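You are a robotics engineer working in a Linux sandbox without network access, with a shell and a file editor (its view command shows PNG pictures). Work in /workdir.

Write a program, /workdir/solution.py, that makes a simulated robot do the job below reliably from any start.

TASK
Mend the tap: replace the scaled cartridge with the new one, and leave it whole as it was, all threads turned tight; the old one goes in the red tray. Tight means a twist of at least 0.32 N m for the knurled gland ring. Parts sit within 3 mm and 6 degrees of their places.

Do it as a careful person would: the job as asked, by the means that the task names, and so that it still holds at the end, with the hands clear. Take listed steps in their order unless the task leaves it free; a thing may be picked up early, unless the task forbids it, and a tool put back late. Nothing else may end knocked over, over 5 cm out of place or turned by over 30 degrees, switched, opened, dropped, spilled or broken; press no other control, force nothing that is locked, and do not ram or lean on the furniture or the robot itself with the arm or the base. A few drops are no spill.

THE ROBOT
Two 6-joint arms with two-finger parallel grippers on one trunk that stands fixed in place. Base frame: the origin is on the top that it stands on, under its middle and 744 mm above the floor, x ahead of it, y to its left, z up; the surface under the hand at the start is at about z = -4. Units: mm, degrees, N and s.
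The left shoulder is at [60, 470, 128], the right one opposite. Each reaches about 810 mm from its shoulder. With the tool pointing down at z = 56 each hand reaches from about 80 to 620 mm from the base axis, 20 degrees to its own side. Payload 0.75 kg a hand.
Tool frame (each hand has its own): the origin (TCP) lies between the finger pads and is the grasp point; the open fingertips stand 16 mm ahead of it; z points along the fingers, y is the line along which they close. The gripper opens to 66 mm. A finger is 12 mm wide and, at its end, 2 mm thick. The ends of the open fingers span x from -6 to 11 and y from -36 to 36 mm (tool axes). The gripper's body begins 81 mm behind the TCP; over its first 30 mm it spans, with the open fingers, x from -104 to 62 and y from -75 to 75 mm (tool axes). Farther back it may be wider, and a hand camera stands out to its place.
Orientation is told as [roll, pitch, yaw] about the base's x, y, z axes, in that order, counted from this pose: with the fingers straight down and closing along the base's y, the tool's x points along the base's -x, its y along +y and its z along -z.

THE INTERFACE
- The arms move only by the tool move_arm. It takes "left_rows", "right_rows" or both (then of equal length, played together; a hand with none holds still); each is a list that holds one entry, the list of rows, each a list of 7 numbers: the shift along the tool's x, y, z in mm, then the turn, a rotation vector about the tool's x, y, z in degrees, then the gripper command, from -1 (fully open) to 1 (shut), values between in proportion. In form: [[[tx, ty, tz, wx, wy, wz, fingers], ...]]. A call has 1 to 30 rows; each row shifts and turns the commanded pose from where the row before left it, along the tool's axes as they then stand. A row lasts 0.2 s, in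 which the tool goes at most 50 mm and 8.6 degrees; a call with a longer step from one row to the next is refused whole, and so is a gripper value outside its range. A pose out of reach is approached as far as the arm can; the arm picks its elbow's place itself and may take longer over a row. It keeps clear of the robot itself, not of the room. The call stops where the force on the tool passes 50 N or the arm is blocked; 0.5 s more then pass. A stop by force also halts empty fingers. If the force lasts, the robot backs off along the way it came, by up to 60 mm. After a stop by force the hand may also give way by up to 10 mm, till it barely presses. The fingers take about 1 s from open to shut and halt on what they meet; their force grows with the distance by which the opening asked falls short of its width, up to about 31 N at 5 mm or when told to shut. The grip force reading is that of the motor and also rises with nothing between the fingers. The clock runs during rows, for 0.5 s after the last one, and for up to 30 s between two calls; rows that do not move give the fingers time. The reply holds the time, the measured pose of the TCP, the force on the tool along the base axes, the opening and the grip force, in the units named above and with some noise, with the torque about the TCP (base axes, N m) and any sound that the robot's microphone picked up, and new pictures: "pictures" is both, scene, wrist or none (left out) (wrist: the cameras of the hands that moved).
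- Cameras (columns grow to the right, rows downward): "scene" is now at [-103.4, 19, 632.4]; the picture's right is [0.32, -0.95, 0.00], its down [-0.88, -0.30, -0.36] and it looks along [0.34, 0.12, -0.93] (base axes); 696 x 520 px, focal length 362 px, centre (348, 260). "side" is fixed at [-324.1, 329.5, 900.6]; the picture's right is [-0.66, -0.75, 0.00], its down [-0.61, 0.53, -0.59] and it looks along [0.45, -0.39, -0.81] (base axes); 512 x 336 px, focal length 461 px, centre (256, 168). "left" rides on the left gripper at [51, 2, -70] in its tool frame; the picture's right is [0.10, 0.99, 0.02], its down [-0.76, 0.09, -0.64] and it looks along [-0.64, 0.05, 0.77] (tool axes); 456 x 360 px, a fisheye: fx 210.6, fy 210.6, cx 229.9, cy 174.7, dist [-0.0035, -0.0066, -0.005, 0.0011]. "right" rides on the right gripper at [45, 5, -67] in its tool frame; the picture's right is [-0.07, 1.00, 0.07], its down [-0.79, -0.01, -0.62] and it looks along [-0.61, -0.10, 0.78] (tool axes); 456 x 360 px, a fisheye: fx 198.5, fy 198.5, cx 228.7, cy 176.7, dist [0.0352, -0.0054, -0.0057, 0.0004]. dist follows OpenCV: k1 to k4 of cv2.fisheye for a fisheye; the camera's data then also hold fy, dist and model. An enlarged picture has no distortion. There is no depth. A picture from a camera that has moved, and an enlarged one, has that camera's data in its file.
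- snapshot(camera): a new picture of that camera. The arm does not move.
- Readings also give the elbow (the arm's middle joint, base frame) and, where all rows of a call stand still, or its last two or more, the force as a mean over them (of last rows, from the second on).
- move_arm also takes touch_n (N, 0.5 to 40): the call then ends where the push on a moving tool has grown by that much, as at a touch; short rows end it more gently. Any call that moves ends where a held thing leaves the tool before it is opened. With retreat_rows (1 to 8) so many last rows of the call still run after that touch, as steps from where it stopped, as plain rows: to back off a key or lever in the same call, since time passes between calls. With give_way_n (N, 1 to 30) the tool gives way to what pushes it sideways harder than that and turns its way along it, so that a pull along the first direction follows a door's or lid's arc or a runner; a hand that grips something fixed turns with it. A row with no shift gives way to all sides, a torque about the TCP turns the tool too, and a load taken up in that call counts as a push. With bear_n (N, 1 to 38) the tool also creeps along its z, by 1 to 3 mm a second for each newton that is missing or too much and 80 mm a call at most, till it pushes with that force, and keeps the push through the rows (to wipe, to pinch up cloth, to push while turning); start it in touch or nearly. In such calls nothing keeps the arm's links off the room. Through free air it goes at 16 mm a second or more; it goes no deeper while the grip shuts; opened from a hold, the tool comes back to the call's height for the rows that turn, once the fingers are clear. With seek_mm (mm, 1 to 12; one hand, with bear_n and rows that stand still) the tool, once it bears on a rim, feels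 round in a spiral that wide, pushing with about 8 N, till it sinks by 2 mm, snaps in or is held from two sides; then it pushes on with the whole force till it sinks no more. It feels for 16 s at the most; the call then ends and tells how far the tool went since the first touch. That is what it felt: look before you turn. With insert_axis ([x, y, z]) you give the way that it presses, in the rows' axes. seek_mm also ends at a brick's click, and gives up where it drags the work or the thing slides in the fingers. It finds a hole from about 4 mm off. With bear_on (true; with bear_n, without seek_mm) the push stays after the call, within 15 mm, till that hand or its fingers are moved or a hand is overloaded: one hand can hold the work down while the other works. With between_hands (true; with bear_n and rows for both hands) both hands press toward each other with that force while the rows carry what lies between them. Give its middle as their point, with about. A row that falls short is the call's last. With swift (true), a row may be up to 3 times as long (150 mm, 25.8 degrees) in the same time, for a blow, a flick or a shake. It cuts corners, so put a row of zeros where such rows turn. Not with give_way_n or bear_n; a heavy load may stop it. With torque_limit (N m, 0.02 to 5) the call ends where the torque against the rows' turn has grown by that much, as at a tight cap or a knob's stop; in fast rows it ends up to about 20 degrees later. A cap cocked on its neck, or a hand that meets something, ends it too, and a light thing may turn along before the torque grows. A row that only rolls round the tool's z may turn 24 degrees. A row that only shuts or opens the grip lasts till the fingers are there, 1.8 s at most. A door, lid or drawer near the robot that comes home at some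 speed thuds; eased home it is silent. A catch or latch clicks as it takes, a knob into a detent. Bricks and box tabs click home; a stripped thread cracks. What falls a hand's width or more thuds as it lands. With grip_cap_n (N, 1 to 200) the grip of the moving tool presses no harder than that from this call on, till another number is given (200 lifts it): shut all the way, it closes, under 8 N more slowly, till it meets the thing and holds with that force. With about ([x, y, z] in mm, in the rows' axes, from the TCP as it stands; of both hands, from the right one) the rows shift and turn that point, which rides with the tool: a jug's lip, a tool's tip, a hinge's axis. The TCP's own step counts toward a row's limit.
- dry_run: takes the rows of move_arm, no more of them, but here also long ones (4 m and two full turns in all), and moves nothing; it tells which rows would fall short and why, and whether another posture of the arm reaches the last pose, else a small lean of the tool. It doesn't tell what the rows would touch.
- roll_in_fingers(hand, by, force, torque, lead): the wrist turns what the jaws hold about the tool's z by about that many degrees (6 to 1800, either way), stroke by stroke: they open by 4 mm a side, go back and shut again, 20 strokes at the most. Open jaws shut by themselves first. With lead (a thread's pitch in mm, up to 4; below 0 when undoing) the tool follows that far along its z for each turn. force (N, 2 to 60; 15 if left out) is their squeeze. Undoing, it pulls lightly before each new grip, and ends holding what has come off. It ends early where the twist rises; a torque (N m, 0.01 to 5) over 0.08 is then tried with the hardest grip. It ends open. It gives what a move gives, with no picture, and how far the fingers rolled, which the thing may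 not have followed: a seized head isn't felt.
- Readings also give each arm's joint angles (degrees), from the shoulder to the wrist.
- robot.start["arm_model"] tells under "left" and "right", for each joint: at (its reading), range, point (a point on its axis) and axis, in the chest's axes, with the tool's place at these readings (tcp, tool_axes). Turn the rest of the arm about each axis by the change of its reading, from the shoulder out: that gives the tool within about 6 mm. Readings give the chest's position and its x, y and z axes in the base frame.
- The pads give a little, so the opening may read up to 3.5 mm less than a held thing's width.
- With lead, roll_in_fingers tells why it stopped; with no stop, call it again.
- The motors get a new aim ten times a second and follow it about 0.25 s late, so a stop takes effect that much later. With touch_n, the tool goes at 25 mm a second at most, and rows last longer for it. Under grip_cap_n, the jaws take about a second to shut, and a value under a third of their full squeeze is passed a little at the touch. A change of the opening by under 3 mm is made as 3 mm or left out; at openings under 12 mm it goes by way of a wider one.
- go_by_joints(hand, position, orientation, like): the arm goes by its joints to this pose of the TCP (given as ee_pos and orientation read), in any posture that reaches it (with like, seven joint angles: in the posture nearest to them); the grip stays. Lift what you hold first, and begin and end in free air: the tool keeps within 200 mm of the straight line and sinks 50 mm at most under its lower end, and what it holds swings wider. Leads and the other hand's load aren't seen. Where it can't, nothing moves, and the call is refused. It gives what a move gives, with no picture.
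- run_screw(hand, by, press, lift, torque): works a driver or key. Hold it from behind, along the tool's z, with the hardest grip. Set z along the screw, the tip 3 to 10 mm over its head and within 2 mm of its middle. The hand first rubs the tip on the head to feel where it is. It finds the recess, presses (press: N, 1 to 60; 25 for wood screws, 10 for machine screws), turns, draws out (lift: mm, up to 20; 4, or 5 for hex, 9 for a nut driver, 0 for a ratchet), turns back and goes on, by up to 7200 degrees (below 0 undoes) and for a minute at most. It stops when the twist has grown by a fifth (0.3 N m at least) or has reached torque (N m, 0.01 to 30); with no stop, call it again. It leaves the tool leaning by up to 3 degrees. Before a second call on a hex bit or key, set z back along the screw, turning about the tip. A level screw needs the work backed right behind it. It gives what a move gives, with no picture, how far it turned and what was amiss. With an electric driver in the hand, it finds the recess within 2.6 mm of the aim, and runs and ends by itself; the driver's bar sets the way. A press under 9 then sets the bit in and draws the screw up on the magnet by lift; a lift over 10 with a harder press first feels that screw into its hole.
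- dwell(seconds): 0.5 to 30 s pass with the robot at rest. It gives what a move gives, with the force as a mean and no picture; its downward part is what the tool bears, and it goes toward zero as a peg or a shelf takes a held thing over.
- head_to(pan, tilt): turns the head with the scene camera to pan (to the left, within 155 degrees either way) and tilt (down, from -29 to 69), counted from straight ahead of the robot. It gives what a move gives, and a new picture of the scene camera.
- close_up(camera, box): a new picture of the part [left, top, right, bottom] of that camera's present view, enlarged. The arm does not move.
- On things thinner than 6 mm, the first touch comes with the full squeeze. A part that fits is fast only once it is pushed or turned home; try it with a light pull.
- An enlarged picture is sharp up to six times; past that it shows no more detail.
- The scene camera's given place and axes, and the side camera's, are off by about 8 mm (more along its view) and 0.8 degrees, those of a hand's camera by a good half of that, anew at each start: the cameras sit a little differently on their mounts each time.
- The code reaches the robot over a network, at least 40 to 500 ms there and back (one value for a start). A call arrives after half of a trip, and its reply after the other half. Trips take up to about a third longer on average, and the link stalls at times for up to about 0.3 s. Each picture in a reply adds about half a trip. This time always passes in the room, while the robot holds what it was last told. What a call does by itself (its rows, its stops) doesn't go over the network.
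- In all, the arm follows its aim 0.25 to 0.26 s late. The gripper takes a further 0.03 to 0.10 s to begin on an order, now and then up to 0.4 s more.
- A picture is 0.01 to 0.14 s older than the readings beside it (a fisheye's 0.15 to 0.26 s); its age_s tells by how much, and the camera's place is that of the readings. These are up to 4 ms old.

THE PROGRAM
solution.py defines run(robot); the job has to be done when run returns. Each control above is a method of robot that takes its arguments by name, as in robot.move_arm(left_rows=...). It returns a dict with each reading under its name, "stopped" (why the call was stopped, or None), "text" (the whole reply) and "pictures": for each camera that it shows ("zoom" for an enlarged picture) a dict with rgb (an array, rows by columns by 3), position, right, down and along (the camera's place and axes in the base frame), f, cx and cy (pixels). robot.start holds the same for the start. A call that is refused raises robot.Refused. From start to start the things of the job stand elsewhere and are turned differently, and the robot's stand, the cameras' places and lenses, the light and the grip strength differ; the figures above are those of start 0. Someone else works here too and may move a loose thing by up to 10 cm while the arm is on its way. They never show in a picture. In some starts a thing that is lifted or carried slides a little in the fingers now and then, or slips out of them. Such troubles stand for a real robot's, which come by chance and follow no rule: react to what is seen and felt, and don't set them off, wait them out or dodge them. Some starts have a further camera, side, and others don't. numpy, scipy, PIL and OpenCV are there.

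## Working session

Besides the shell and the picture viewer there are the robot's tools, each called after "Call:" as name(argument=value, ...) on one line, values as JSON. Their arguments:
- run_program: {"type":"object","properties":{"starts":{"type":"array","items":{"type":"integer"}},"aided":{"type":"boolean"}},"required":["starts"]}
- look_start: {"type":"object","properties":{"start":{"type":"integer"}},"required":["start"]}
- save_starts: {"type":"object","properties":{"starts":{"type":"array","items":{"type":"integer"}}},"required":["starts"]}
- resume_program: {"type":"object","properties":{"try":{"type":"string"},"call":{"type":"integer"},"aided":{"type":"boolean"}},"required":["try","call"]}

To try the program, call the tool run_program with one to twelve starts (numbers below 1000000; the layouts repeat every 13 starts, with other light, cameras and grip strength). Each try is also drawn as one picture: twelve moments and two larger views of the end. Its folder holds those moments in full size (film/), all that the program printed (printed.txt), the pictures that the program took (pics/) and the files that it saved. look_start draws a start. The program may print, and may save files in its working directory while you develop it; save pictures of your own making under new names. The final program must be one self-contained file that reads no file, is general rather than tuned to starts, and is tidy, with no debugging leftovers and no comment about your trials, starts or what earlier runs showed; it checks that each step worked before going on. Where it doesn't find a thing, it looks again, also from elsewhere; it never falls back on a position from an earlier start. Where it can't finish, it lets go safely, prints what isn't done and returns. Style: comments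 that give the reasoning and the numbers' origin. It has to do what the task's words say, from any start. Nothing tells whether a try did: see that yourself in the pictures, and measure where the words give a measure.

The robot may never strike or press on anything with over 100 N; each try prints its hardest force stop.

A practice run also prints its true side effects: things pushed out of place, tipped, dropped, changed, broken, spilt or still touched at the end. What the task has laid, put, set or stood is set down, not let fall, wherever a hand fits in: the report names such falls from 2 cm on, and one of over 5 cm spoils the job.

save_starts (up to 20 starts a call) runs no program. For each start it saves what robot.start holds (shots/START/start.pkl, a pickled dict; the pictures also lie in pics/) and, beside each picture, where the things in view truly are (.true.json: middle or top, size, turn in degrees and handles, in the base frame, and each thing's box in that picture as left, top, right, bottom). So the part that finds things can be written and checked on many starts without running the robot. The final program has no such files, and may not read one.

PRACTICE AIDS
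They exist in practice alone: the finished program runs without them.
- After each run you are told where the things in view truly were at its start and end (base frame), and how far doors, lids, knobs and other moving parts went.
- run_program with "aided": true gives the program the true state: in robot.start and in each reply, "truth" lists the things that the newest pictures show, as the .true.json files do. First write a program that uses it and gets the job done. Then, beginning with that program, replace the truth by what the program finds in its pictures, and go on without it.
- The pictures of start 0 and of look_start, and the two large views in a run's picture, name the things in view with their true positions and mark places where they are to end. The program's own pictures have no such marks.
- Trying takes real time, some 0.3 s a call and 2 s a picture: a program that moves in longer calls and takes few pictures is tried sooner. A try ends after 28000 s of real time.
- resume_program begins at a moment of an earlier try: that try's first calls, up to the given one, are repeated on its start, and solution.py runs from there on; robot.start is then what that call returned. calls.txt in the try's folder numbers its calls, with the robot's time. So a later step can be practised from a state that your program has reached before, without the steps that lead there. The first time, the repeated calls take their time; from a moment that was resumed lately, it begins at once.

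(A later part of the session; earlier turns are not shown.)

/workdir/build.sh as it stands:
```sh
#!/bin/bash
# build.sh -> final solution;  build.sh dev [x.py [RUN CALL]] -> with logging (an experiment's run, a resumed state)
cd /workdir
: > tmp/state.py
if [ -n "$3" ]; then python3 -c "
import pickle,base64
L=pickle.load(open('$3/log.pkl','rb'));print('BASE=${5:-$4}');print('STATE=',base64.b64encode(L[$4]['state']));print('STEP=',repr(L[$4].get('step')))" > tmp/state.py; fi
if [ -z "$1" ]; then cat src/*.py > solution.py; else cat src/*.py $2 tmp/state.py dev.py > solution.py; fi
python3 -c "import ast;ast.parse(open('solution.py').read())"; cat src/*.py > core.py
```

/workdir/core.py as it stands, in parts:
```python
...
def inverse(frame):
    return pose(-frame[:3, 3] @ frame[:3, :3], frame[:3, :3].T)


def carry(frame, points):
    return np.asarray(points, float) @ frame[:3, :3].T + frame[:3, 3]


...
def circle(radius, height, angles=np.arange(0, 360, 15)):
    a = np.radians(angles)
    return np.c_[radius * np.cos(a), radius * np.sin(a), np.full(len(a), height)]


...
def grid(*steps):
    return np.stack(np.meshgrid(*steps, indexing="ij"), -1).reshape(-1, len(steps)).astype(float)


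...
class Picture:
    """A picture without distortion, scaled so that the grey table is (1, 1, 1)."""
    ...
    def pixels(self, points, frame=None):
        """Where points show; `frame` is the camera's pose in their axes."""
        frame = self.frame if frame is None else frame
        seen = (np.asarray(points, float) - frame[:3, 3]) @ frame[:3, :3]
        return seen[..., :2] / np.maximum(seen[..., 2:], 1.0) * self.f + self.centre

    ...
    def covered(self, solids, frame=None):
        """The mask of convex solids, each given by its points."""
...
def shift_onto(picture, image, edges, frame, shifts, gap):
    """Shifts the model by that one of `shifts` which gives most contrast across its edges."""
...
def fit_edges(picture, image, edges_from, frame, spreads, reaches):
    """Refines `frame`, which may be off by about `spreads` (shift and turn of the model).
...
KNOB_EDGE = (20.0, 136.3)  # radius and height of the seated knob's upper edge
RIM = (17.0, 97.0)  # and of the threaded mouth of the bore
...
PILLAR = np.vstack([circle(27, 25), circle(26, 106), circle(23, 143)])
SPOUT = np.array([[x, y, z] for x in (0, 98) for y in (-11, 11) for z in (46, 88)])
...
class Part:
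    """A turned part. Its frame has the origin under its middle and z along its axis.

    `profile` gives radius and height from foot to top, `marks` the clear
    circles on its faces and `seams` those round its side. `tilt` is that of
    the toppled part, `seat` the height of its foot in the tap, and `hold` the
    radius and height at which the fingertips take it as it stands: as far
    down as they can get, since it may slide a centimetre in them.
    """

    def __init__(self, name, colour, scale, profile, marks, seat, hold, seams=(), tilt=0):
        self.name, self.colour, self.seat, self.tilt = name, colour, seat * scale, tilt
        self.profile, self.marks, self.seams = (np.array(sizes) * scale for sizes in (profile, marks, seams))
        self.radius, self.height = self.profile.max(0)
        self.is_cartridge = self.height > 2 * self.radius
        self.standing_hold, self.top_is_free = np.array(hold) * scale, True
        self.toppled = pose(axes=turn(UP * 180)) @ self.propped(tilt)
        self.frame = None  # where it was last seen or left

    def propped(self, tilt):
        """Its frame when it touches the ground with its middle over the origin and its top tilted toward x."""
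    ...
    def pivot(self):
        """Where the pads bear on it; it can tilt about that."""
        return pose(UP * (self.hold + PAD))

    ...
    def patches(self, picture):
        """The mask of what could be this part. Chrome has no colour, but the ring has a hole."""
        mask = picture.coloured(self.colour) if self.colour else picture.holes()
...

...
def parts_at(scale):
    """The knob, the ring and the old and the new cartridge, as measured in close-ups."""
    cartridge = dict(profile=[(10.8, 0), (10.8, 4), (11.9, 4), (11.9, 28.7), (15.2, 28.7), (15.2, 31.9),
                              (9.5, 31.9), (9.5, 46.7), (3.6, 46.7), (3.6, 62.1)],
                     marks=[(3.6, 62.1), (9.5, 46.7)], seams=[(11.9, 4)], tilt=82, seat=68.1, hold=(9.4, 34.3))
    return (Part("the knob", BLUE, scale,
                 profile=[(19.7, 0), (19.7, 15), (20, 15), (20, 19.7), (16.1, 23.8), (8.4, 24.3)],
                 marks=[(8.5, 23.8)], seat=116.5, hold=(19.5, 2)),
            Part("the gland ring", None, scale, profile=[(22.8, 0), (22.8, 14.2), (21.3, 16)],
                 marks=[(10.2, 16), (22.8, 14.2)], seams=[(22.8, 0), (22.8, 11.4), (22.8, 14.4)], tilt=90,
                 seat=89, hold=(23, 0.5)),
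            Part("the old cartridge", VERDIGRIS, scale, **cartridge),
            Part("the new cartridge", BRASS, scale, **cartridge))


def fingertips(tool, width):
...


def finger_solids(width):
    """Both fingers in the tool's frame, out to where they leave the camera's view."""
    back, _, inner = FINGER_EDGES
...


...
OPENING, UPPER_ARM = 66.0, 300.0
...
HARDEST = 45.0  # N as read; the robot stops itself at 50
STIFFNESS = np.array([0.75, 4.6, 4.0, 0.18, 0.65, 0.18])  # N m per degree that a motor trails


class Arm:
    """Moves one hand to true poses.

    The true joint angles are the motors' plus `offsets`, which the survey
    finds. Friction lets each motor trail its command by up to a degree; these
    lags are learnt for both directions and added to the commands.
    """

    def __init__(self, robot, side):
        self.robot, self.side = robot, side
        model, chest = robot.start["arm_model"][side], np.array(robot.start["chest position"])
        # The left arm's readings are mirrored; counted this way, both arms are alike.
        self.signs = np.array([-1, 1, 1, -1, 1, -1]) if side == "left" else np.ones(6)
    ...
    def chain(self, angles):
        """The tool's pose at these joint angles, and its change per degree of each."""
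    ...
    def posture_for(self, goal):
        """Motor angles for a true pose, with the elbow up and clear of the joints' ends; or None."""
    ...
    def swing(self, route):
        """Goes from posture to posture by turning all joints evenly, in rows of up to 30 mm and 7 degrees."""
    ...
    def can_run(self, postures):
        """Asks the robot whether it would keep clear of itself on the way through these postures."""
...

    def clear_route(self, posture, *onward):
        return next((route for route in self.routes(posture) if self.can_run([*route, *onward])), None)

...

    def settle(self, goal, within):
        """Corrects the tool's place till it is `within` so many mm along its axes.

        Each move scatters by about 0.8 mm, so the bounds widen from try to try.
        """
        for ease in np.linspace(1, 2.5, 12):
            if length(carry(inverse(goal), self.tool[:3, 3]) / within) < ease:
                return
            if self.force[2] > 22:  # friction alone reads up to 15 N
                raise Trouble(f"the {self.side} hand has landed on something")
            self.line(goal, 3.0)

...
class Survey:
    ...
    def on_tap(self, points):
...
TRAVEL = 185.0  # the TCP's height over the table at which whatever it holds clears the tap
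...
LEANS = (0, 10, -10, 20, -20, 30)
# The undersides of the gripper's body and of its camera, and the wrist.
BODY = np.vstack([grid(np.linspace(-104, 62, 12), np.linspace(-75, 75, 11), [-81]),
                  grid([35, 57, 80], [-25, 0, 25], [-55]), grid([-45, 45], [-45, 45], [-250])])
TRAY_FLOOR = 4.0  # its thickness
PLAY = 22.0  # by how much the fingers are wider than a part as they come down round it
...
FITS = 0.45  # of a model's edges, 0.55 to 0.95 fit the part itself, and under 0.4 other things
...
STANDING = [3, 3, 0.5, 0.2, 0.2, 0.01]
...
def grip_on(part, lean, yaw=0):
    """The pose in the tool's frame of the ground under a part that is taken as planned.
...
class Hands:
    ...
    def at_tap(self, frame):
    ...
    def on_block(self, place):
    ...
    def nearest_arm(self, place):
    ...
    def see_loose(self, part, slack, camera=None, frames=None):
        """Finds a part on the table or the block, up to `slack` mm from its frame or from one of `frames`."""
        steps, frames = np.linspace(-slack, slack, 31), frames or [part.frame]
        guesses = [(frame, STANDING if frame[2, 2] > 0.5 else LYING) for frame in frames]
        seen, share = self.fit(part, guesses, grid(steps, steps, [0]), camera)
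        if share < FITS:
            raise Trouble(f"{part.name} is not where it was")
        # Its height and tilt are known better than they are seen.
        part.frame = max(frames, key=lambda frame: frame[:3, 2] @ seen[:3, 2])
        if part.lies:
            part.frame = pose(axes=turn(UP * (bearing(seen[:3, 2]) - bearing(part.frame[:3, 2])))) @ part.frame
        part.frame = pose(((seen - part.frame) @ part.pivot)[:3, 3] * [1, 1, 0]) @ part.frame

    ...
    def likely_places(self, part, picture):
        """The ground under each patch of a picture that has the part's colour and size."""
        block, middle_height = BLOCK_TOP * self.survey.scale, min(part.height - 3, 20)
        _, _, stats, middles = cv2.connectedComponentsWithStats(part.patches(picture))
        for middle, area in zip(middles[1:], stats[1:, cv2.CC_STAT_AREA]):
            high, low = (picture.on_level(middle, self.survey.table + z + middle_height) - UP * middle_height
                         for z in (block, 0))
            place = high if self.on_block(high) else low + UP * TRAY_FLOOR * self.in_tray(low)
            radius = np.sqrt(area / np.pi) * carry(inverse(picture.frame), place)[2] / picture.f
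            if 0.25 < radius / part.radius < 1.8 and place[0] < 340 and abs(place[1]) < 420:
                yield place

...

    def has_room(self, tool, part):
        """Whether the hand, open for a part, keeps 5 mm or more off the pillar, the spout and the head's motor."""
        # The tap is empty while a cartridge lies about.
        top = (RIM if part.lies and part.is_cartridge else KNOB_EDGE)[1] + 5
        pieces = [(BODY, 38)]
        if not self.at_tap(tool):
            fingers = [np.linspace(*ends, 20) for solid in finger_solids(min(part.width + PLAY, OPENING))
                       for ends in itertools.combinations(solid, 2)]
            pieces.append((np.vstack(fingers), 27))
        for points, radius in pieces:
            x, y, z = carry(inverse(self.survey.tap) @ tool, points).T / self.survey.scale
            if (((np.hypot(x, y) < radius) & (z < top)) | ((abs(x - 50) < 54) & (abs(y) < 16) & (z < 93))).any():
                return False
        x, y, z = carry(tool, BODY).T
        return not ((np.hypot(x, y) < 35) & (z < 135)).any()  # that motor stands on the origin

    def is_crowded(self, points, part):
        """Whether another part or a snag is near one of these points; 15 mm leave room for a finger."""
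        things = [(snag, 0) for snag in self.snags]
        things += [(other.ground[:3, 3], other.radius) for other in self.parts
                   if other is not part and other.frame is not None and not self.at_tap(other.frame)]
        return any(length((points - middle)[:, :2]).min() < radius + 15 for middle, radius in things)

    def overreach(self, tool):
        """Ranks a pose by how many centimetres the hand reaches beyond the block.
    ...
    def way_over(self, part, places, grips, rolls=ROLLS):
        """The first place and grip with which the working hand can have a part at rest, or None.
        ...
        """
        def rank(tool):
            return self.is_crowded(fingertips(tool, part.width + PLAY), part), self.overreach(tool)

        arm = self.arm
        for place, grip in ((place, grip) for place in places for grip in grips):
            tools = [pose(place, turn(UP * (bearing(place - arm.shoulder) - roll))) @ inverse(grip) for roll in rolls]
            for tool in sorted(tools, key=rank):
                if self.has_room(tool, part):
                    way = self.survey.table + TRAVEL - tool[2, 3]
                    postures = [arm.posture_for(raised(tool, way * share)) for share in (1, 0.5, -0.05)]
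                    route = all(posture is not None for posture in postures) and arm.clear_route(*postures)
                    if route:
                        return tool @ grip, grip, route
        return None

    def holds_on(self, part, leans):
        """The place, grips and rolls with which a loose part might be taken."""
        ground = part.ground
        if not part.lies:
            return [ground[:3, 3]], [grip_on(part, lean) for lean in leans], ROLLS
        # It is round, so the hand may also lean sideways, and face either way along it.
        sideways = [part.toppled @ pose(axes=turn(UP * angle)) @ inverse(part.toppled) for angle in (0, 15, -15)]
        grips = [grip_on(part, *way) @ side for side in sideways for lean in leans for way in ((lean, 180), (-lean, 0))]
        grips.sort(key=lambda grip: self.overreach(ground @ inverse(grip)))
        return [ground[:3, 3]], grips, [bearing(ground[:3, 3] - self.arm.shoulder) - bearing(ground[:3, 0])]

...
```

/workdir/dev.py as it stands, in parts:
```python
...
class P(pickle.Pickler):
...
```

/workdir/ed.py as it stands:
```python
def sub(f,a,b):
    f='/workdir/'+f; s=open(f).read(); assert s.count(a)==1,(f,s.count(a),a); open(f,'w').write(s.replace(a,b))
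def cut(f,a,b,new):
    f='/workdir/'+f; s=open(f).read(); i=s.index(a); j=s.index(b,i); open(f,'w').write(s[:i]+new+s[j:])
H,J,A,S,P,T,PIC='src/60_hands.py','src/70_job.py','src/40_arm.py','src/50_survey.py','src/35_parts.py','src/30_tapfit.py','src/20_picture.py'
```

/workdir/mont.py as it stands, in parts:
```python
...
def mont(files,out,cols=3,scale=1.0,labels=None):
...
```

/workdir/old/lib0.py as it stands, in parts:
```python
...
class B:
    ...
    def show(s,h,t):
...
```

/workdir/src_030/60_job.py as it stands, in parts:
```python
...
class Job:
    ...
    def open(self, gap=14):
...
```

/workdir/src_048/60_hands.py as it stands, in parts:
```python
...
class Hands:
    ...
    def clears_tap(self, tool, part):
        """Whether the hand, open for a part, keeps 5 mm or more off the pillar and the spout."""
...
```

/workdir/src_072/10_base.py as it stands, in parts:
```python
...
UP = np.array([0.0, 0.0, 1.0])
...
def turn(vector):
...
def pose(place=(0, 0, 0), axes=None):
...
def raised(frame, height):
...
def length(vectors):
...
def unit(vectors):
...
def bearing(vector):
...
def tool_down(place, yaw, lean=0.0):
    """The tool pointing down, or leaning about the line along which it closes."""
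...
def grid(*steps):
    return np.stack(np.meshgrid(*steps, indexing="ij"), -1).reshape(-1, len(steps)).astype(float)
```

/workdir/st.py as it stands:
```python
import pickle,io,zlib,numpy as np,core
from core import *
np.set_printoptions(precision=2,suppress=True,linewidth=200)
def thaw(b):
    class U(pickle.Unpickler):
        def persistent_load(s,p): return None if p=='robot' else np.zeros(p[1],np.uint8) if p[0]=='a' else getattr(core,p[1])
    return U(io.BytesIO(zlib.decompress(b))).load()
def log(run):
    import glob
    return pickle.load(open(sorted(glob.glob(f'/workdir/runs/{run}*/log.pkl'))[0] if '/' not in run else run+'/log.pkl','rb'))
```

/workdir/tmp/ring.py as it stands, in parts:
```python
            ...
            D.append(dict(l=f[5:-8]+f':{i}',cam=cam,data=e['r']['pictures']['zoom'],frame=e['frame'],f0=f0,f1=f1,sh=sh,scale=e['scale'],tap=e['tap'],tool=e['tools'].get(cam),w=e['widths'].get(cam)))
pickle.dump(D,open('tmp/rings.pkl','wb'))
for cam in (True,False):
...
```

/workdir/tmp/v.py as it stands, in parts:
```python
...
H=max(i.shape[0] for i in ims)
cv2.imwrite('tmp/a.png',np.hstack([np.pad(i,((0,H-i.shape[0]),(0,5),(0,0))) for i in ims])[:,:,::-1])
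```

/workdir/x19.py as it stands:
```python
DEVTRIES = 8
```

```bash
cd /workdir && cat > tmp/ring2.py <<'E'
import sys; sys.path.insert(0,'/workdir')
from st import *
from mont import mont
D=pickle.load(open('tmp/rings.pkl','rb'))
def fit(d,part):
    pic=Picture(d['data'],d['frame']); hid=np.zeros(pic.value.shape,np.uint8)
    if d['cam']!='scene': hid=cv2.dilate(pic.covered([carry(d['tool'],s) for s in finger_solids(d['w'])]),np.ones((13,13),np.uint8))
    def edges(seen):
        p,t=part.edges(pic,part.pivot@seen,hid); return p-part.pivot[:3,3],t
    frame=d['f0']; st=np.linspace(-15,15,31); shifts=grid(st,st,[0])
    seen=inverse(frame@part.pivot)@pic.frame
    seen=shift_onto(pic,pic.rgb,edges(seen),seen,shifts@frame[:3,:3],4)
    seen,_,share=fit_edges(pic,pic.rgb,edges,seen,STANDING,(10,7,5))
    return share,pic.frame@inverse(part.pivot@seen),pic.pixels(edges(seen)[0],seen)
R=[]
for d in D:
    if d['f0'][2,2]<.5: continue
    ring=parts_at(d['scale'])[1]
    face=Part('',None,d['scale'],[(21.3,15.9),(21.3,16)],[(10.2,16)],89,(23,.5))
    a,b=fit(d,ring),fit(d,face); R.append((d,a,b))
A=np.array([[a[0],b[0]] for d,a,b in R])
print(np.histogram2d(A[:,0],A[:,1],[np.arange(0,1.01,.1)]*2)[0].astype(int))
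ims=[];lab=[]
for d,a,b in R:
    if a[0]<.5 and (b[0]>.3 or a[0]>.3):
        print(d['l'],d['cam'][0],round(a[0],2),round(b[0],2),(b[1]-a[1])[:3,3].round(1),end='; ')
        im=d['data']['rgb'].copy()
        for x,y in b[2]: cv2.circle(im,(int(x),int(y)),1,(255,0,0),-1)
        ims.append(cv2.resize(im,(456,int(456*im.shape[0]/im.shape[1]))));lab.append(f"{d['l']} {a[0]:.2f} {b[0]:.2f}")
k=max(1,len(ims)//18); mont(ims[::k][:24],'tmp/a.png',6,.55,lab[::k][:24])
E
python3 tmp/ring2.py
```

```text
[[217  52   1   0   1   0   0   1   0   0]
 [ 60 133  31   0   0   0   0   0   0   0]
 [  2  11  14   3   0   0   0   0   0   0]
 [  0   1   1   0   3   1   0   0   0  30]
 [  0   0   0   0   0   0   0   1   1  31]
 [  0   0   0   0   0   3   4   1   3   8]
 [  0   1   1   0   2  17  40  17  11  15]
 [  0   1   0   0   7  43  89  57  45  25]
 [  0   0   0   0   0   4  79  52  67  69]
 [  0   0   0   0   0   1   3   8   6   0]]
040_start125:372 s 0.48 0.99 [0.  0.2 2.9]; 040_start125:373 s 0.43 0.99 [0.1 0.1 3.3]; 043_start144:337 l 0.0 0.43 [0.3 4.4 0. ]; 043_start145:319 s 0.43 1.0 [ 0.2 -0.2  2.9]; 043_start145:320 s 0.42 1.0 [ 0.1 -0.1  2.9]; 043_start149:348 s 0.45 0.98 [0.  0.  3.4]; 048_start150:304 s 0.48 1.0 [-0.  -0.   2.8]; 048_start151:309 s 0.45 0.99 [-0.   0.2  3.9]; 048_start155:392 s 0.48 0.99 [ 0.1 -0.1  2. ]; 050_start144:390 s 0.41 1.0 [ 0.1 -0.2  2.2]; 050_start144:391 s 0.44 1.0 [ 0.2 -0.3  2.1]; 050_start155:335 s 0.42 1.0 [ 0.1 -0.3  2.9]; 050_start155:346 s 0.38 1.0 [ 0.1 -0.2  2.6]; 050_start155:347 s 0.43 1.0 [ 0.1 -0.3  2.8]; 050_start155:354 l 0.37 0.51 [ 0.2 -0.1 -0. ]; 050_start155:363 s 0.41 1.0 [ 0.1 -0.2  2.6]; 050_start155:364 s 0.39 1.0 [ 0.1 -0.2  2.4]; 050_start155:371 l 0.34 0.46 [-0.1 -0.7 -0.7]; 050_start155:380 s 0.43 1.0 [ 0.1 -0.2  2.8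]; 050_start155:381 s 0.43 1.0 [ 0.1 -0.3  2.8]; 050_start155:387 l 0.32 0.46 [-0.4 -1.7 -1.5]; 050_start155:396 s 0.41 1.0 [ 0.1 -0.2  2.8]; 050_start155:397 s 0.43 1.0 [ 0.1 -0.2  2.3]; 050_start155:403 l 0.34 0.49 [-0.2 -1.2 -1. ]; 050_start164:309 s 0.48 1.0 [-0.1  0.1  3.4]; 050_start165:304 s 0.4 1.0 [-0.5 -0.3  3.6]; 050_start165:305 s 0.32 1.0 [-0.7 -0.4  5.4]; 051_start165:294 s 0.49 1.0 [-0.4 -0.6  4.7]; 051_start165:309 s 0.38 1.0 [-0.5 -0.6  5.1]; 053_start190:338 s 0.41 1.0 [ 0.3 -0.   2.5]; 053_start190:339 s 0.46 0.99 [ 0.2 -0.   2.8]; 054_start191:328 s 0.36 1.0 [-0.6 -0.1  5.3]; 054_start191:329 s 0.33 1.0 [-0.5 -0.2  5.1]; 054_start191:344 s 0.37 1.0 [-0.6 -0.1  5.3]; 054_start191:345 s 0.35 1.0 [-0.5 -0.   5. ]; 055_start204:303 s 0.33 1.0 [-0.3  0.4  3.7]; 055_start204:304 s 0.33 1.0 [-0.3  0.3  4.3]; 055_start204:320 s 0.34 1.0 [-0.3  0.3  4. ]; 055_start204:321 s 0.33 1.0 [-0.3  0.4  4. ]; 055_start204:337 s 0.31 1.0 [-0.3  0.3  4. ]; 055_start204:338 s 0.34 1.0 [-0.4  0.3  4.3]; 055_start204:355 s 0.33 1.0 [-0.3  0.2  4.3]; 055_start204:356 s 0.33 1.0 [-0.3  0.4  3.9]; 055_start204:373 s 0.32 1.0 [-0.4  0.3  4.3]; 055_start204:374 s 0.37 1.0 [-0.4  0.4  3.9]; 055_start204:390 s 0.32 1.0 [-0.3  0.3  4. ]; 055_start204:391 s 0.34 1.0 [-0.4  0.3  4.1]; 055_start217:295 s 0.39 1.0 [-0.   0.4  3.1]; 055_start217:310 s 0.33 1.0 [-0.2  0.2  4.1]; 055_start217:325 s 0.36 1.0 [-0.2  0.4  3.5]; 055_start217:340 s 0.42 1.0 [0.1 0.5 2.7]; 055_start217:356 s 0.36 1.0 [-0.3  0.2  4.1]; 055_start217:372 s 0.46 1.0 [0.4 0.7 1.9]; 056_start204:303 s 0.34 1.0 [-0.3  0.4  3.8]; 056_start204:304 s 0.32 1.0 [-0.3  0.3  4.2]; 056_start204:352 l 0.49 0.79 [ 0.2 -0.6  2.8]; 057_start217:308 s 0.34 1.0 [-0.3  0.2  4.4]; 057_start230:287 s 0.46 1.0 [-0.4 -0.5  4.7]; 058_start227:314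 s 0.46 1.0 [ 0.1 -0.1  3.3]; 058_start232:353 s 0.47 1.0 [-0.1  0.   4. ]; 058_start243:312 s 0.33 1.0 [-0.3  0.3  4.6]; 058_start243:313 s 0.4 1.0 [-0.1  0.3  4.4]; 062_start144:239 l 0.31 0.2 [ 3.8 13.1  0. ]; 064_start223:202 s 0.27 0.31 [-1.   2.8  1.1]; 064_start224:193 r 0.25 0.32 [-2.4 -0.2 -0.4]; 064_start226:203 r 0.0 0.71 [ 6.2 -4.8  0. ]; 064_start227:186 s 0.47 1.0 [ 0.  -0.1  3.1]; 067_start511208:288 s 0.35 1.0 [-0.3  0.4  3.7]; 067_start511208:289 s 0.35 1.0 [-0.3  0.4  3.9]; 070_start511208:467 r 0.2 0.32 [ 0.6 -4.7  0.7]; 072_start2010:317 s 0.45 0.98 [-0.3  0.4  4.4]; 072_start2010:318 s 0.48 0.99 [-0.3  0.4  4.3]; 072_start2011:507 r 0.37 0.14 [ 10.7 -21.1   0.7]; 072_start2011:549 l 0.44 0.8 [-0.   0.6  4.3]; 
```

View /workdir/tmp/a.png

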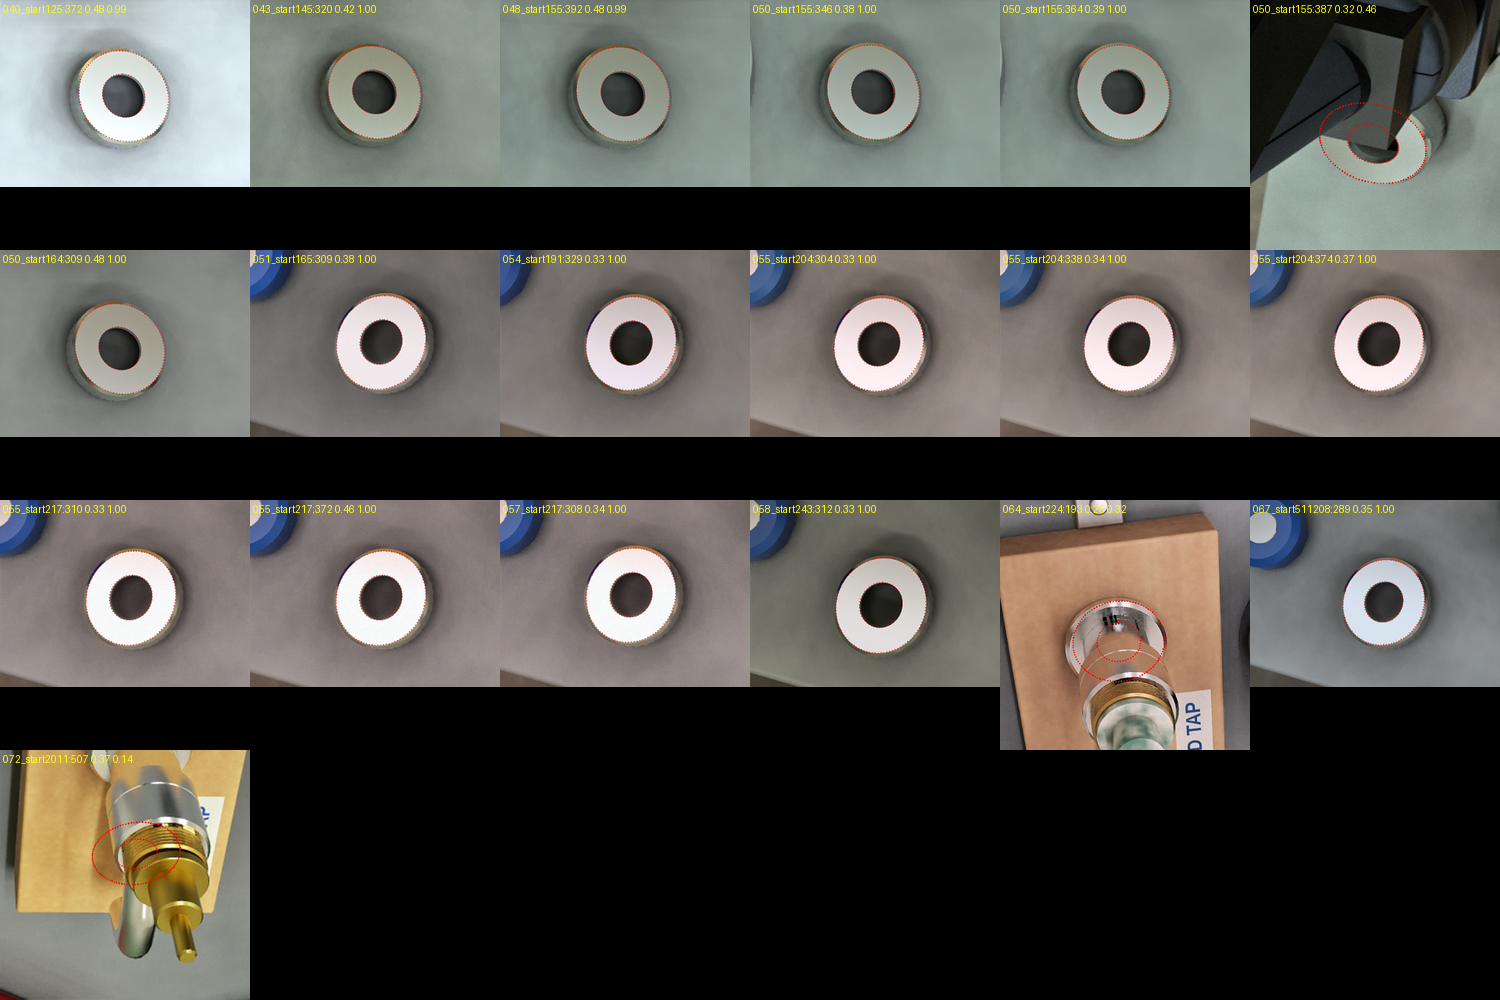

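```bash
cd /workdir && python3 - <<'E'
from ed import *
B='src/10_base.py'
sub(B,'''.reshape(-1, len(steps)).astype(float)
''','''.reshape(-1, len(steps)).astype(float)


def lattice(*spans):
    """Points that fill a box, at most 15 mm apart."""
    return grid(*(np.linspace(low, high, int((high - low) / 15) + 2) for low, high in spans))
''')
# the ring's face
sub(P,'''        self.frame = None  # where it was last seen or left
''','''        self.frame = None  # where it was last seen or left
        self.face = face
''')
sub(P,"seams=(), tilt=0):","seams=(), tilt=0, face=None):")
sub(P,'''since it may slide a centimetre in them.
''','''since it may slide a centimetre in them. `face` is a
    model of its top alone, for when its side mirrors the table and does not show.
''')
sub(P,'''    return (Part("the knob"''','''    ring = dict(marks=[(10.2, 16)], seat=89, hold=(23, 0.5))
    face = Part("the gland ring's top", None, scale, profile=[(21.3, 15.9), (21.3, 16)], **ring)
    return (Part("the knob"''')
sub(P,'''    ring = dict(marks=[(10.2, 16)], seat=89, hold=(23, 0.5))
    face = Part("the gland ring's top", None, scale, profile=[(21.3, 15.9), (21.3, 16)], **ring)
''','''    ring = dict(name="the gland ring", colour=None, scale=scale, seat=89, hold=(23, 0.5))
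''')
sub(P,'''            Part("the gland ring", None, scale, profile=[(22.8, 0), (22.8, 14.2), (21.3, 16)],
                 marks=[(10.2, 16), (22.8, 14.2)], seams=[(22.8, 0), (22.8, 11.4), (22.8, 14.4)], tilt=90,
                 seat=89, hold=(23, 0.5)),
''','''            Part(**ring, profile=[(22.8, 0), (22.8, 14.2), (21.3, 16)],
                 marks=[(10.2, 16), (22.8, 14.2)], seams=[(22.8, 0), (22.8, 11.4), (22.8, 14.4)], tilt=90,
                 face=Part(**ring, profile=[(21.3, 15.9), (21.3, 16)], marks=[(10.2, 16)])),
''')
sub(H,'''        seen, share = self.fit(part, guesses, grid(steps, steps, [0]), camera)
''','''        shifts = grid(steps, steps, [0])
        seen, share = self.fit(part, guesses, shifts, camera)
        if part.face and FITS / 2 < share < FITS and frames[0][2, 2] > 0.5:
            seen, share = self.fit(part.face, guesses[:1], shifts, camera)
''')
sub(H,'''        _, _, stats, middles = cv2.connectedComponentsWithStats(part.patches(picture))
''','''        tap = picture.covered([self.survey.on_tap(solid) for solid in (PILLAR, SPOUT)])
        _, _, stats, middles = cv2.connectedComponentsWithStats(part.patches(picture) & ~tap)
''')
sub(H,'''that has the part's colour and size."""''','''that has the part's colour and size, but for the tap's."""''')
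# the hand's shape
cut(H,"# The undersides of the gripper's","TRAY_FLOOR","")
sub(A,'''# N m per degree that a motor trails

''','''# N m per degree that a motor trails
# As measured in pictures, the hand is a cross: the fingers' rail, a housing, the camera, and the wrist behind.
HAND = np.vstack([lattice((-35, 30), (-76, 76), (-103, -68)), lattice((-114, -35), (-34, 34), (-135, -95)),
                  lattice((30, 72), (-25, 25), (-92, -58)), lattice((-32, 32), (-32, 32), (-250, -103))])
MAST_FOOT, MAST_AXIS = UP * 100, unit([-1, 0, 3])  # it leans back from its motor, which stands on the origin


def room_at_mast(tools):
    """The hand's least distance in these poses from the head's mast (32 mm thick) and its motor (70 mm)."""
    points = np.vstack([carry(tool, HAND) for tool in tools]) - MAST_FOOT
    from_motor = np.maximum(length(points[:, :2]) - 35, points[:, 2] - 20)
    from_mast = length(points - np.outer(np.maximum(points @ MAST_AXIS, 0), MAST_AXIS)) - 16
    return min(from_motor.min(), from_mast.min())

''')
cut(A,"    def clear_route(","    def settle(",'''    def room_on(self, route):
        """The least room at the mast along a route; over 15 mm, more is no better."""
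        stages = [np.linspace(last, posture, int(abs(posture - last).max() / 6) + 2)[1:]
                  for last, posture in zip([self.motors, *route], route)]
        return min(room_at_mast([self.chain(angles + self.offsets)[0] for angles in np.vstack(stages)]), 15)

    def clear_route(self, posture, *onward, room=5):
        """A route with that much room, since the robot's own check leaves none; or None."""
        return next((route for route in self.routes(posture)
                     if self.room_on(route) >= room and self.can_run([*route, *onward])), None)

    def go_to(self, goal):
        """Swings to a pose in the open. The robot's check cuts corners, so its no is not final."""
        routes = sorted(self.routes(self.posture_for(goal)), key=self.room_on, reverse=True)
        self.swing(next(filter(self.can_run, routes), routes[0]))

''')
cut(H,"    def has_room(","    def is_crowded(",'''    def clears_tap(self, tool, part, room):
        """Whether the hand keeps that far off the pillar and the spout, and its fingers, open for a part, 4 mm."""
        # The tap is empty while a cartridge lies about.
        top = (RIM if part.lies and part.is_cartridge else KNOB_EDGE)[1]
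        pieces = [(HAND, room)]
        if not self.at_tap(tool):
            fingers = [np.linspace(*ends, 20) for solid in finger_solids(min(part.width + PLAY, OPENING))
                       for ends in itertools.combinations(solid, 2)]
            pieces.append((np.vstack(fingers), 4))
        for points, least in pieces:
            x, y, z = carry(inverse(self.survey.tap) @ tool, points).T / self.survey.scale
            from_pillar = np.maximum(np.hypot(x, y) - 23, z - top)
            from_spout = np.max([abs(x - 50) - 50, abs(y) - 12, z - 89], axis=0)
            if min(from_pillar.min(), from_spout.min()) < least:
                return False
        return True

''')
sub(H,"x, y, z = carry(tool, BODY).T","x, y, z = carry(tool, HAND).T")
cut(H,"        def rank(tool):","    def holds_on(",'''        def rank(tool):
            # At the height of the block's edge the fingers are 15 mm thick.
            on_edge = any(map(self.on_block, fingertips(tool, part.width + PLAY + 30))) > self.on_block(tool[:3, 3])
            return self.is_crowded(fingertips(tool, part.width + PLAY), part), on_edge, self.overreach(tool)

        arm = self.arm
        for place, room, grip in ((place, *rest) for place in places for rest in itertools.product((15, 5), grips)):
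            tools = [pose(place, turn(UP * (bearing(place - arm.shoulder) - roll))) @ inverse(grip) for roll in rolls]
            for tool in sorted(tools, key=rank):
                way = self.survey.table + TRAVEL - tool[2, 3]
                descent = [raised(tool, way * share) for share in (1, 0.75, 0.5, 0.25, -0.05)]
                if self.clears_tap(tool, part, room) and room_at_mast(descent) >= room:
                    postures = [arm.posture_for(stage) for stage in descent[::2]]
                    route = all(posture is not None for posture in postures) and arm.clear_route(*postures, room=room)
                    if route:
                        return tool @ grip, grip, route
        return None

''')
E
./build.sh dev x19.py; cat > tmp/ways.py <<'E'
import sys,time; sys.path.insert(0,'/workdir')
from st import *
import glob
Arm.can_run=lambda s,p: True
for f in sorted(glob.glob('runs/072*/log.pkl')+glob.glob('runs/067*/log.pkl')+glob.glob('runs/058*/log.pkl')):
    L=pickle.load(open(f,'rb'))
    e=next(e for e in L if e.get('step')=='bin_old'); job=thaw(e['state']); job.snags=[]; job.tray=None; job.parts=()
    knob,ring,old,new=parts_at(job.survey.scale)
    job.arm=arm=job.nearest_arm(job.seat(ring)); place=job.seat(ring); g=grip_on(ring,0)
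    T=lambda roll: pose(place, turn(UP * (bearing(place - arm.shoulder) - roll))) @ inverse(g)
    rooms=[round(room_at_mast([raised(T(r),h) for h in (0,20,40,60,80)])) for r in (150,-150)]
    sweep=round(room_at_mast([T(r) for r in range(-150,151,10)]))
    side=np.sign(arm.shoulder[1]); arm.motors=arm.posture_for(tool_down([276, side * 391, 330], -side * 20))
    t=time.time(); rt=[[round(arm.room_on(r)) for r in arm.routes(arm.posture_for(raised(T(roll),78)))] for roll in (150,-150)]
    # room on all logged true poses
    m=min((room_at_mast([t_]),i) for i,e in enumerate(L) if 'tools' in e and i>25 for t_ in e['tools'].values())
    print(f[5:-8],int(f.split('start')[1][:-8])%13,place[:2].round(),rooms,sweep,rt,'logged min',round(m[0]),m[1])
E
python3 tmp/ways.py | sort -k2,2n
```

```text
058_start221 0 [116. -56.] [45, 52] 24 [[15, 15, 15, 15], [15, 15, 15, 15]] logged min 10 436
072_start2002 0 [112. -56.] [44, 48] 19 [[15, 15, 15, 15], [15, 15, 15, 15]] logged min 18 497
072_start2003 1 [ 108. -121.] [51, 49] 47 [[15, 15, 15, 15], [15, 15, 15, 15]] logged min 4 607
058_start223 2 [139. -89.] [62, 52] 47 [[15, 15, 15, 15], [15, 15, 15, 15]] logged min 20 332
072_start2004 2 [139. -89.] [62, 52] 48 [[15, 15, 15, 15], [15, 15, 15, 15]] logged min -5 337
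058_start224 3 [115. -38.] [45, 42] 17 [[15, 15, 15, 15], [15, 15, 15, 15]] logged min -5 475
072_start2005 3 [116. -39.] [45, 44] 19 [[15, 15, 15, 15], [15, 15, 15, 15]] logged min -5 444
058_start225 4 [ 117. -110.] [50, 49] 44 [[15, 15, 15, 15], [15, 15, 15, 15]] logged min 5 333
072_start2006 4 [ 116. -109.] [49, 48] 46 [[15, 15, 15, 15], [15, 15, 15, 15]] logged min 42 341
058_start226 5 [117. -21.] [40, 40] 15 [[15, 15, 15, 15], [15, 15, 15, 15]] logged min -3 434
072_start2007 5 [119. -22.] [42, 41] 16 [[15, 15, 15, 15], [15, 15, 15, 15]] logged min 1 324
058_start227 6 [ 115. -125.] [59, 57] 51 [[15, 15, 15, 15], [15, 15, 15, 15]] logged min -7 328
072_start2008 6 [ 115. -127.] [60, 58] 53 [[15, 15, 15, 15], [15, 15, 15, 15]] logged min 40 264
058_start228 7 [ 132. -107.] [62, 59] 56 [[15, 15, 15, 15], [15, 15, 15, 15]] logged min 36 152
067_start820775 7 [ 133. -107.] [63, 60] 57 [[15, 15, 15, 15], [15, 15, 15, 15]] logged min 25 377
072_start2009 7 [ 133. -106.] [63, 59] 54 [[15, 15, 15, 15], [15, 15, 15, 15]] logged min 11 163
058_start229 8 [ 116. -128.] [62, 60] 54 [[15, 15, 15, 15], [15, 15, 15, 15]] logged min 30 177
072_start2010 8 [ 117. -127.] [62, 60] 54 [[15, 15, 15, 15], [15, 15, 15, 15]] logged min -5 333
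058_start243 9 [ 99. 116.] [50, 41] 38 [[15, 15, 15, 15], [15, 15, 15, 15]] logged min 3 153
067_start511208 9 [ 98. 117.] [49, 42] 38 [[15, 15, 15, 15], [15, 15, 15, 15]] logged min 4 234
072_start2011 9 [ 98. 117.] [50, 41] 38 [[15, 15, 15, 15], [15, 15, 15, 15]] logged min 6 263
058_start231 10 [ 135. -106.] [65, 60] 53 [[15, 15, 15, 15], [15, 15, 15, 15]] logged min 36 58
072_start2012 10 [ 138. -107.] [68, 63] 56 [[15, 15, 15, 15], [15, 15, 15, 15]] logged min 48 235
058_start232 11 [ 142. -124.] [80, 77] 70 [[15, 15, 15, 15], [15, 15, 15, 15]] logged min 7 368
067_start781246 11 [ 141. -125.] [80, 77] 70 [[15, 15, 15, 15], [15, 15, 15, 15]] logged min 47 370
058_start233 12 [ 131. -122.] [69, 68] 60 [[15, 15, 15, 15], [15, 15, 15, 15]] logged min 30 143
067_start402713 12 [ 133. -122.] [71, 70] 62 [[15, 15, 15, 15], [15, 15, 15, 15]] logged min 22 325
072_start2001 12 [ 131. -122.] [69, 68] 60 [[15, 15, 15, 15], [15, 15, 15, 15]] logged min 41 350
```

```bash
cd /workdir && cat > tmp/ways2.py <<'E'
import sys,time; sys.path.insert(0,'/workdir')
from st import *
import glob
from multiprocessing import Pool
Arm.can_run=lambda s,p: True
for run,i in (('072_start2004',337),('072_start2005',444),('072_start2007',324),('072_start2010',333),('072_start2003',607),('072_start2011',263)):
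    e=log(run)[i]
    for s,T in e['tools'].items():
        if room_at_mast([T])<10:
            p=carry(T,HAND)-MAST_FOOT; a=np.maximum(length(p[:, :2]) - 35, p[:, 2] - 20); b=length(p - np.outer(np.maximum(p @ MAST_AXIS, 0), MAST_AXIS)) - 16
            print(run,s,T[:3,3].round(),'motor',a.min().round(),HAND[a.argmin()],'mast',b.min().round(),HAND[b.argmin()])
def one(run):
    L=log(run); e=next(e for e in L if e.get('step')=='screw_ring'); job=thaw(e['state']); job.parts=()
    knob,ring,old,new=parts_at(job.survey.scale); out=[run+' ring '+str(job.ring.frame[:2,3])+' knob '+str(job.knob.frame[:2,3])]
    job.arm=arm=job.nearest_arm(job.seat(ring)); side=np.sign(arm.shoulder[1]); arm.motors=arm.posture_for(tool_down([276, side * 391, 330], -side * 20))
    worst=0
    for x in range(240,-121,-20):
        s=''
        for y in range(0,401,20):
            p=np.array([x,side*y,job.survey.table])
            if length(p[:2])<76: s+='MM'; continue
            if any(job.on_block(p+c) for c in circle(23,0)): s+='BB'; continue
            ring.frame=pose(p); t=time.process_time(); w=job.way_over(ring,*job.holds_on(ring,LEANS)); worst=max(worst,time.process_time()-t)
            s+=' X' if w is None else ' '+'.123'[round(np.degrees(np.arccos(min(1,-w[1][2,2])))/10)]
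        out.append(f'{x:5d} '+s)
    return '\n'.join(out)+f'\nworst {worst:.1f}'
with Pool(3) as P:
    for o in P.map(one,['072_start2009','072_start2011','072_start2007']): print(o)
E
OMP_NUM_THREADS=1 timeout 560 python3 tmp/ways2.py
```

```text
072_start2004 right [  24. -143.   19.] motor -5.0 [-114.     6.8  -95. ] mast 15.0 [-114.     6.8  -95. ]
072_start2005 right [  -0. -146.   19.] motor -5.0 [-114.  -34.  -95.] mast 15.0 [-114.   -20.4  -95. ]
072_start2007 right [  18. -149.   11.] motor 1.0 [-114.     -6.8  -108.33] mast 21.0 [-114.     6.8  -95. ]
072_start2010 right [  -5. -149.   21.] motor -5.0 [-114.  -34.  -95.] mast 14.0 [-114.  -34.  -95.]
072_start2003 right [ -22. -154.   11.] motor 4.0 [-114.    -34.   -108.33] mast 18.0 [-114.  -34. -135.]
072_start2011 left [ 72. -53.  47.] motor 6.0 [ 72.  25. -58.] mast 26.0 [ 72.  25. -58.]
072_start2009 ring [  10. -146.] knob [  78. -234.]
  240  . . . . . . . . . . . . . . . . . . . . .
  220  . . 1 1 2 2 2 1 . . . . . . . . . . . . .
  200 BBBBBBBBBBBBBBBBBB . . . . . . . . . . . .
  180 BBBBBBBBBBBBBBBBBBBB . . . . . . . . . . .
  160 BBBBBBBBBBBBBBBBBBBB . . . . . . . . . . .
  140 BBBBBBBBBBBBBBBBBBBB 1 . . . . . . . . . .
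  120 BBBBBBBBBBBBBBBBBBBB 1 . . . . . . . . . .
  100 BBBBBBBBBBBBBBBBBBBB . . . . . . . . . . .
   80 BBBBBBBBBBBBBBBBBBBB . . . . . . . . . . .
   60 MMMMMMBBBBBBBBBBBB . . . . . . . . . . . .
   40 MMMMMMMM 3 2 1 . . . . . . . . . . . . . .
   20 MMMMMMMM 2 2 . . . . . . . . . . . . . . .
    0 MMMMMMMM 3 2 . . . . . . . . . . . . . . .
  -20 MMMMMMMM 3 2 . . . . . . . . . . . . . . .
  -40 MMMMMMMM 3 2 . . . . . . . . . . . . . . .
  -60 MMMMMM 3 2 1 . . . . . . . . . . . . . . .
  -80  X X X 3 2 . . . . . . . . . . . . . . . .
 -100  X X 3 2 1 . . . . . . . . . . . . . . . .
 -120  3 3 2 1 . . . . . . . . . . . . . . . . .
worst 0.7
072_start2011 ring [-48. 118.] knob [-10. 182.]
  240  . . . . . . . . . . . . . . . . . . . . .
  220  . . . . . . . . . . . . . . . . . . . . .
  200  . . . . . . 1 1 . . . . . . . . . . . . .
  180  . . . . 1 1 2 2BBBBBBBB . . . . . . . . .
  160  . . . 2BBBBBBBBBBBBBBBBBB . . 1 1 1 1 1 1
  140  . .BBBBBBBBBBBBBBBBBBBBBB 1 1 1 1 2 2 1 1
  120  . .BBBBBBBBBBBBBBBBBBBBBB 2 2 2 2 2 2 2 1
  100  2 1BBBBBBBBBBBBBBBBBBBBBB 3 3 3 2 3 3 2 2
   80  3 2 3BBBBBBBBBBBBBBBBBBBBBB 3 3 2 3 3 2 2
   60 MMMMMMBBBBBBBBBBBBBBBBBBBB 2 2 2 2 3 3 3 2
   40 MMMMMMMMBBBBBBBBBBBB 1 . . 1 1 2 2 3 3 2 2
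   20 MMMMMMMMBBBB 3 3 2 1 . . . 1 1 2 2 3 2 2 2
    0 MMMMMMMM 3 2 1 . . . . . . . 1 1 2 2 2 2 1
  -20 MMMMMMMM 3 2 . . . . . . . . 1 1 1 1 1 1 1
  -40 MMMMMMMM 3 2 . . . . . . . . . 1 1 1 1 1 .
  -60 MMMMMM 3 2 1 . . . . . . . . . . . . . . .
  -80  X X X 3 2 . . . . . . . . . . . . . . . .
 -100  X X 3 2 1 . . . . . . . . . . . . . . . .
 -120  3 3 2 1 . . . . . . . . . . . . . . . . .
worst 0.9
072_start2007 ring [  18. -150.] knob [ 114. -162.]
  240  . . . . . . . . . . . . . . . . . . . . .
  220  1 1 . . . . . . . . . . . . . . . . . . .
  200  2 2 2 1 . . . . . . . . . . . . . . . . .
  180 BBBBBBBBBB . . . . . . . . . . . . . . . .
  160 BBBBBBBBBBBB . . . . . . . . . . . . . . .
  140 BBBBBBBBBBBB . . . . . . . . . . . . . . .
  120 BBBBBBBBBB 2 . . . . . . . . . . . . . . .
  100 BBBBBBBBBB 2 . . . . . . . . . . . . . . .
   80 BBBBBBBBBB 2 . . . . . . . . . . . . . . .
   60 MMMMMMBBBB 2 . . . . . . . . . . . . . . .
   40 MMMMMMMM 3 1 . . . . . . . . . . . . . . .
   20 MMMMMMMM 3 2 . . . . . . . . . . . . . . .
    0 MMMMMMMM 3 2 . . . . . . . . . . . . . . .
  -20 MMMMMMMM 3 2 . . . . . . . . . . . . . . .
  -40 MMMMMMMM 3 2 . . . . . . . . . . . . . . .
  -60 MMMMMM 3 2 1 . . . . . . . . . . . . . . .
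  -80  X X X 3 2 . . . . . . . . . . . . . . . .
 -100  X X 3 2 1 . . . . . . . . . . . . . . . .
 -120  3 3 2 1 . . . . . . . . . . . . . . . . .
worst 0.8
```

```bash
cd /workdir && python3 - <<'E'
from ed import *
sub(A,'''since the robot's own check leaves none; or None."""
''','''since the robot's own check leaves none; or None."""
        room = min(room, room_at_mast([self.tool]) - 1)
''')
E
./build.sh dev x19.py runs/072_start2009 341
```

```text
(no output)
```

Call:
resume_program(try="072_start2009", call=341)

```text
start 2009: the program ran to its end; ended at 824 s after 194 calls; force stops 0; side effects: none; picture: runs/075_start2009/film.png
truly, at the start (base frame, mm): new cartridge middle [145.0, -345.0, 28.0], turned -105.0 degrees; knurled gland ring middle [130.0, -104.0, 96.0], turned -88.0 degrees; blue tap knob middle [130.0, -104.0, 129.0], turned -88.0 degrees; red tray top [188.0, 110.0, -1.0], turned -100.0 degrees; leaflet middle [363.0, -194.0, 123.0], turned -70.0 degrees
truly, at the end (base frame, mm): new cartridge middle [131.0, -105.0, 99.0], turned -92.0 degrees; knurled gland ring middle [130.0, -104.0, 96.0], turned -152.0 degrees; blue tap knob middle [130.0, -104.0, 129.0], turned -73.0 degrees; scaled cartridge middle [187.0, 109.0, 32.0], turned 55.0 degrees; red tray top [188.0, 110.0, -1.0], turned -100.0 degrees; leaflet middle [363.0, -194.0, 123.0], turned -70.0 degrees; red tray middle [188.0, 110.0, 10.0], turned -100.0 degrees
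The tap is mended.
```

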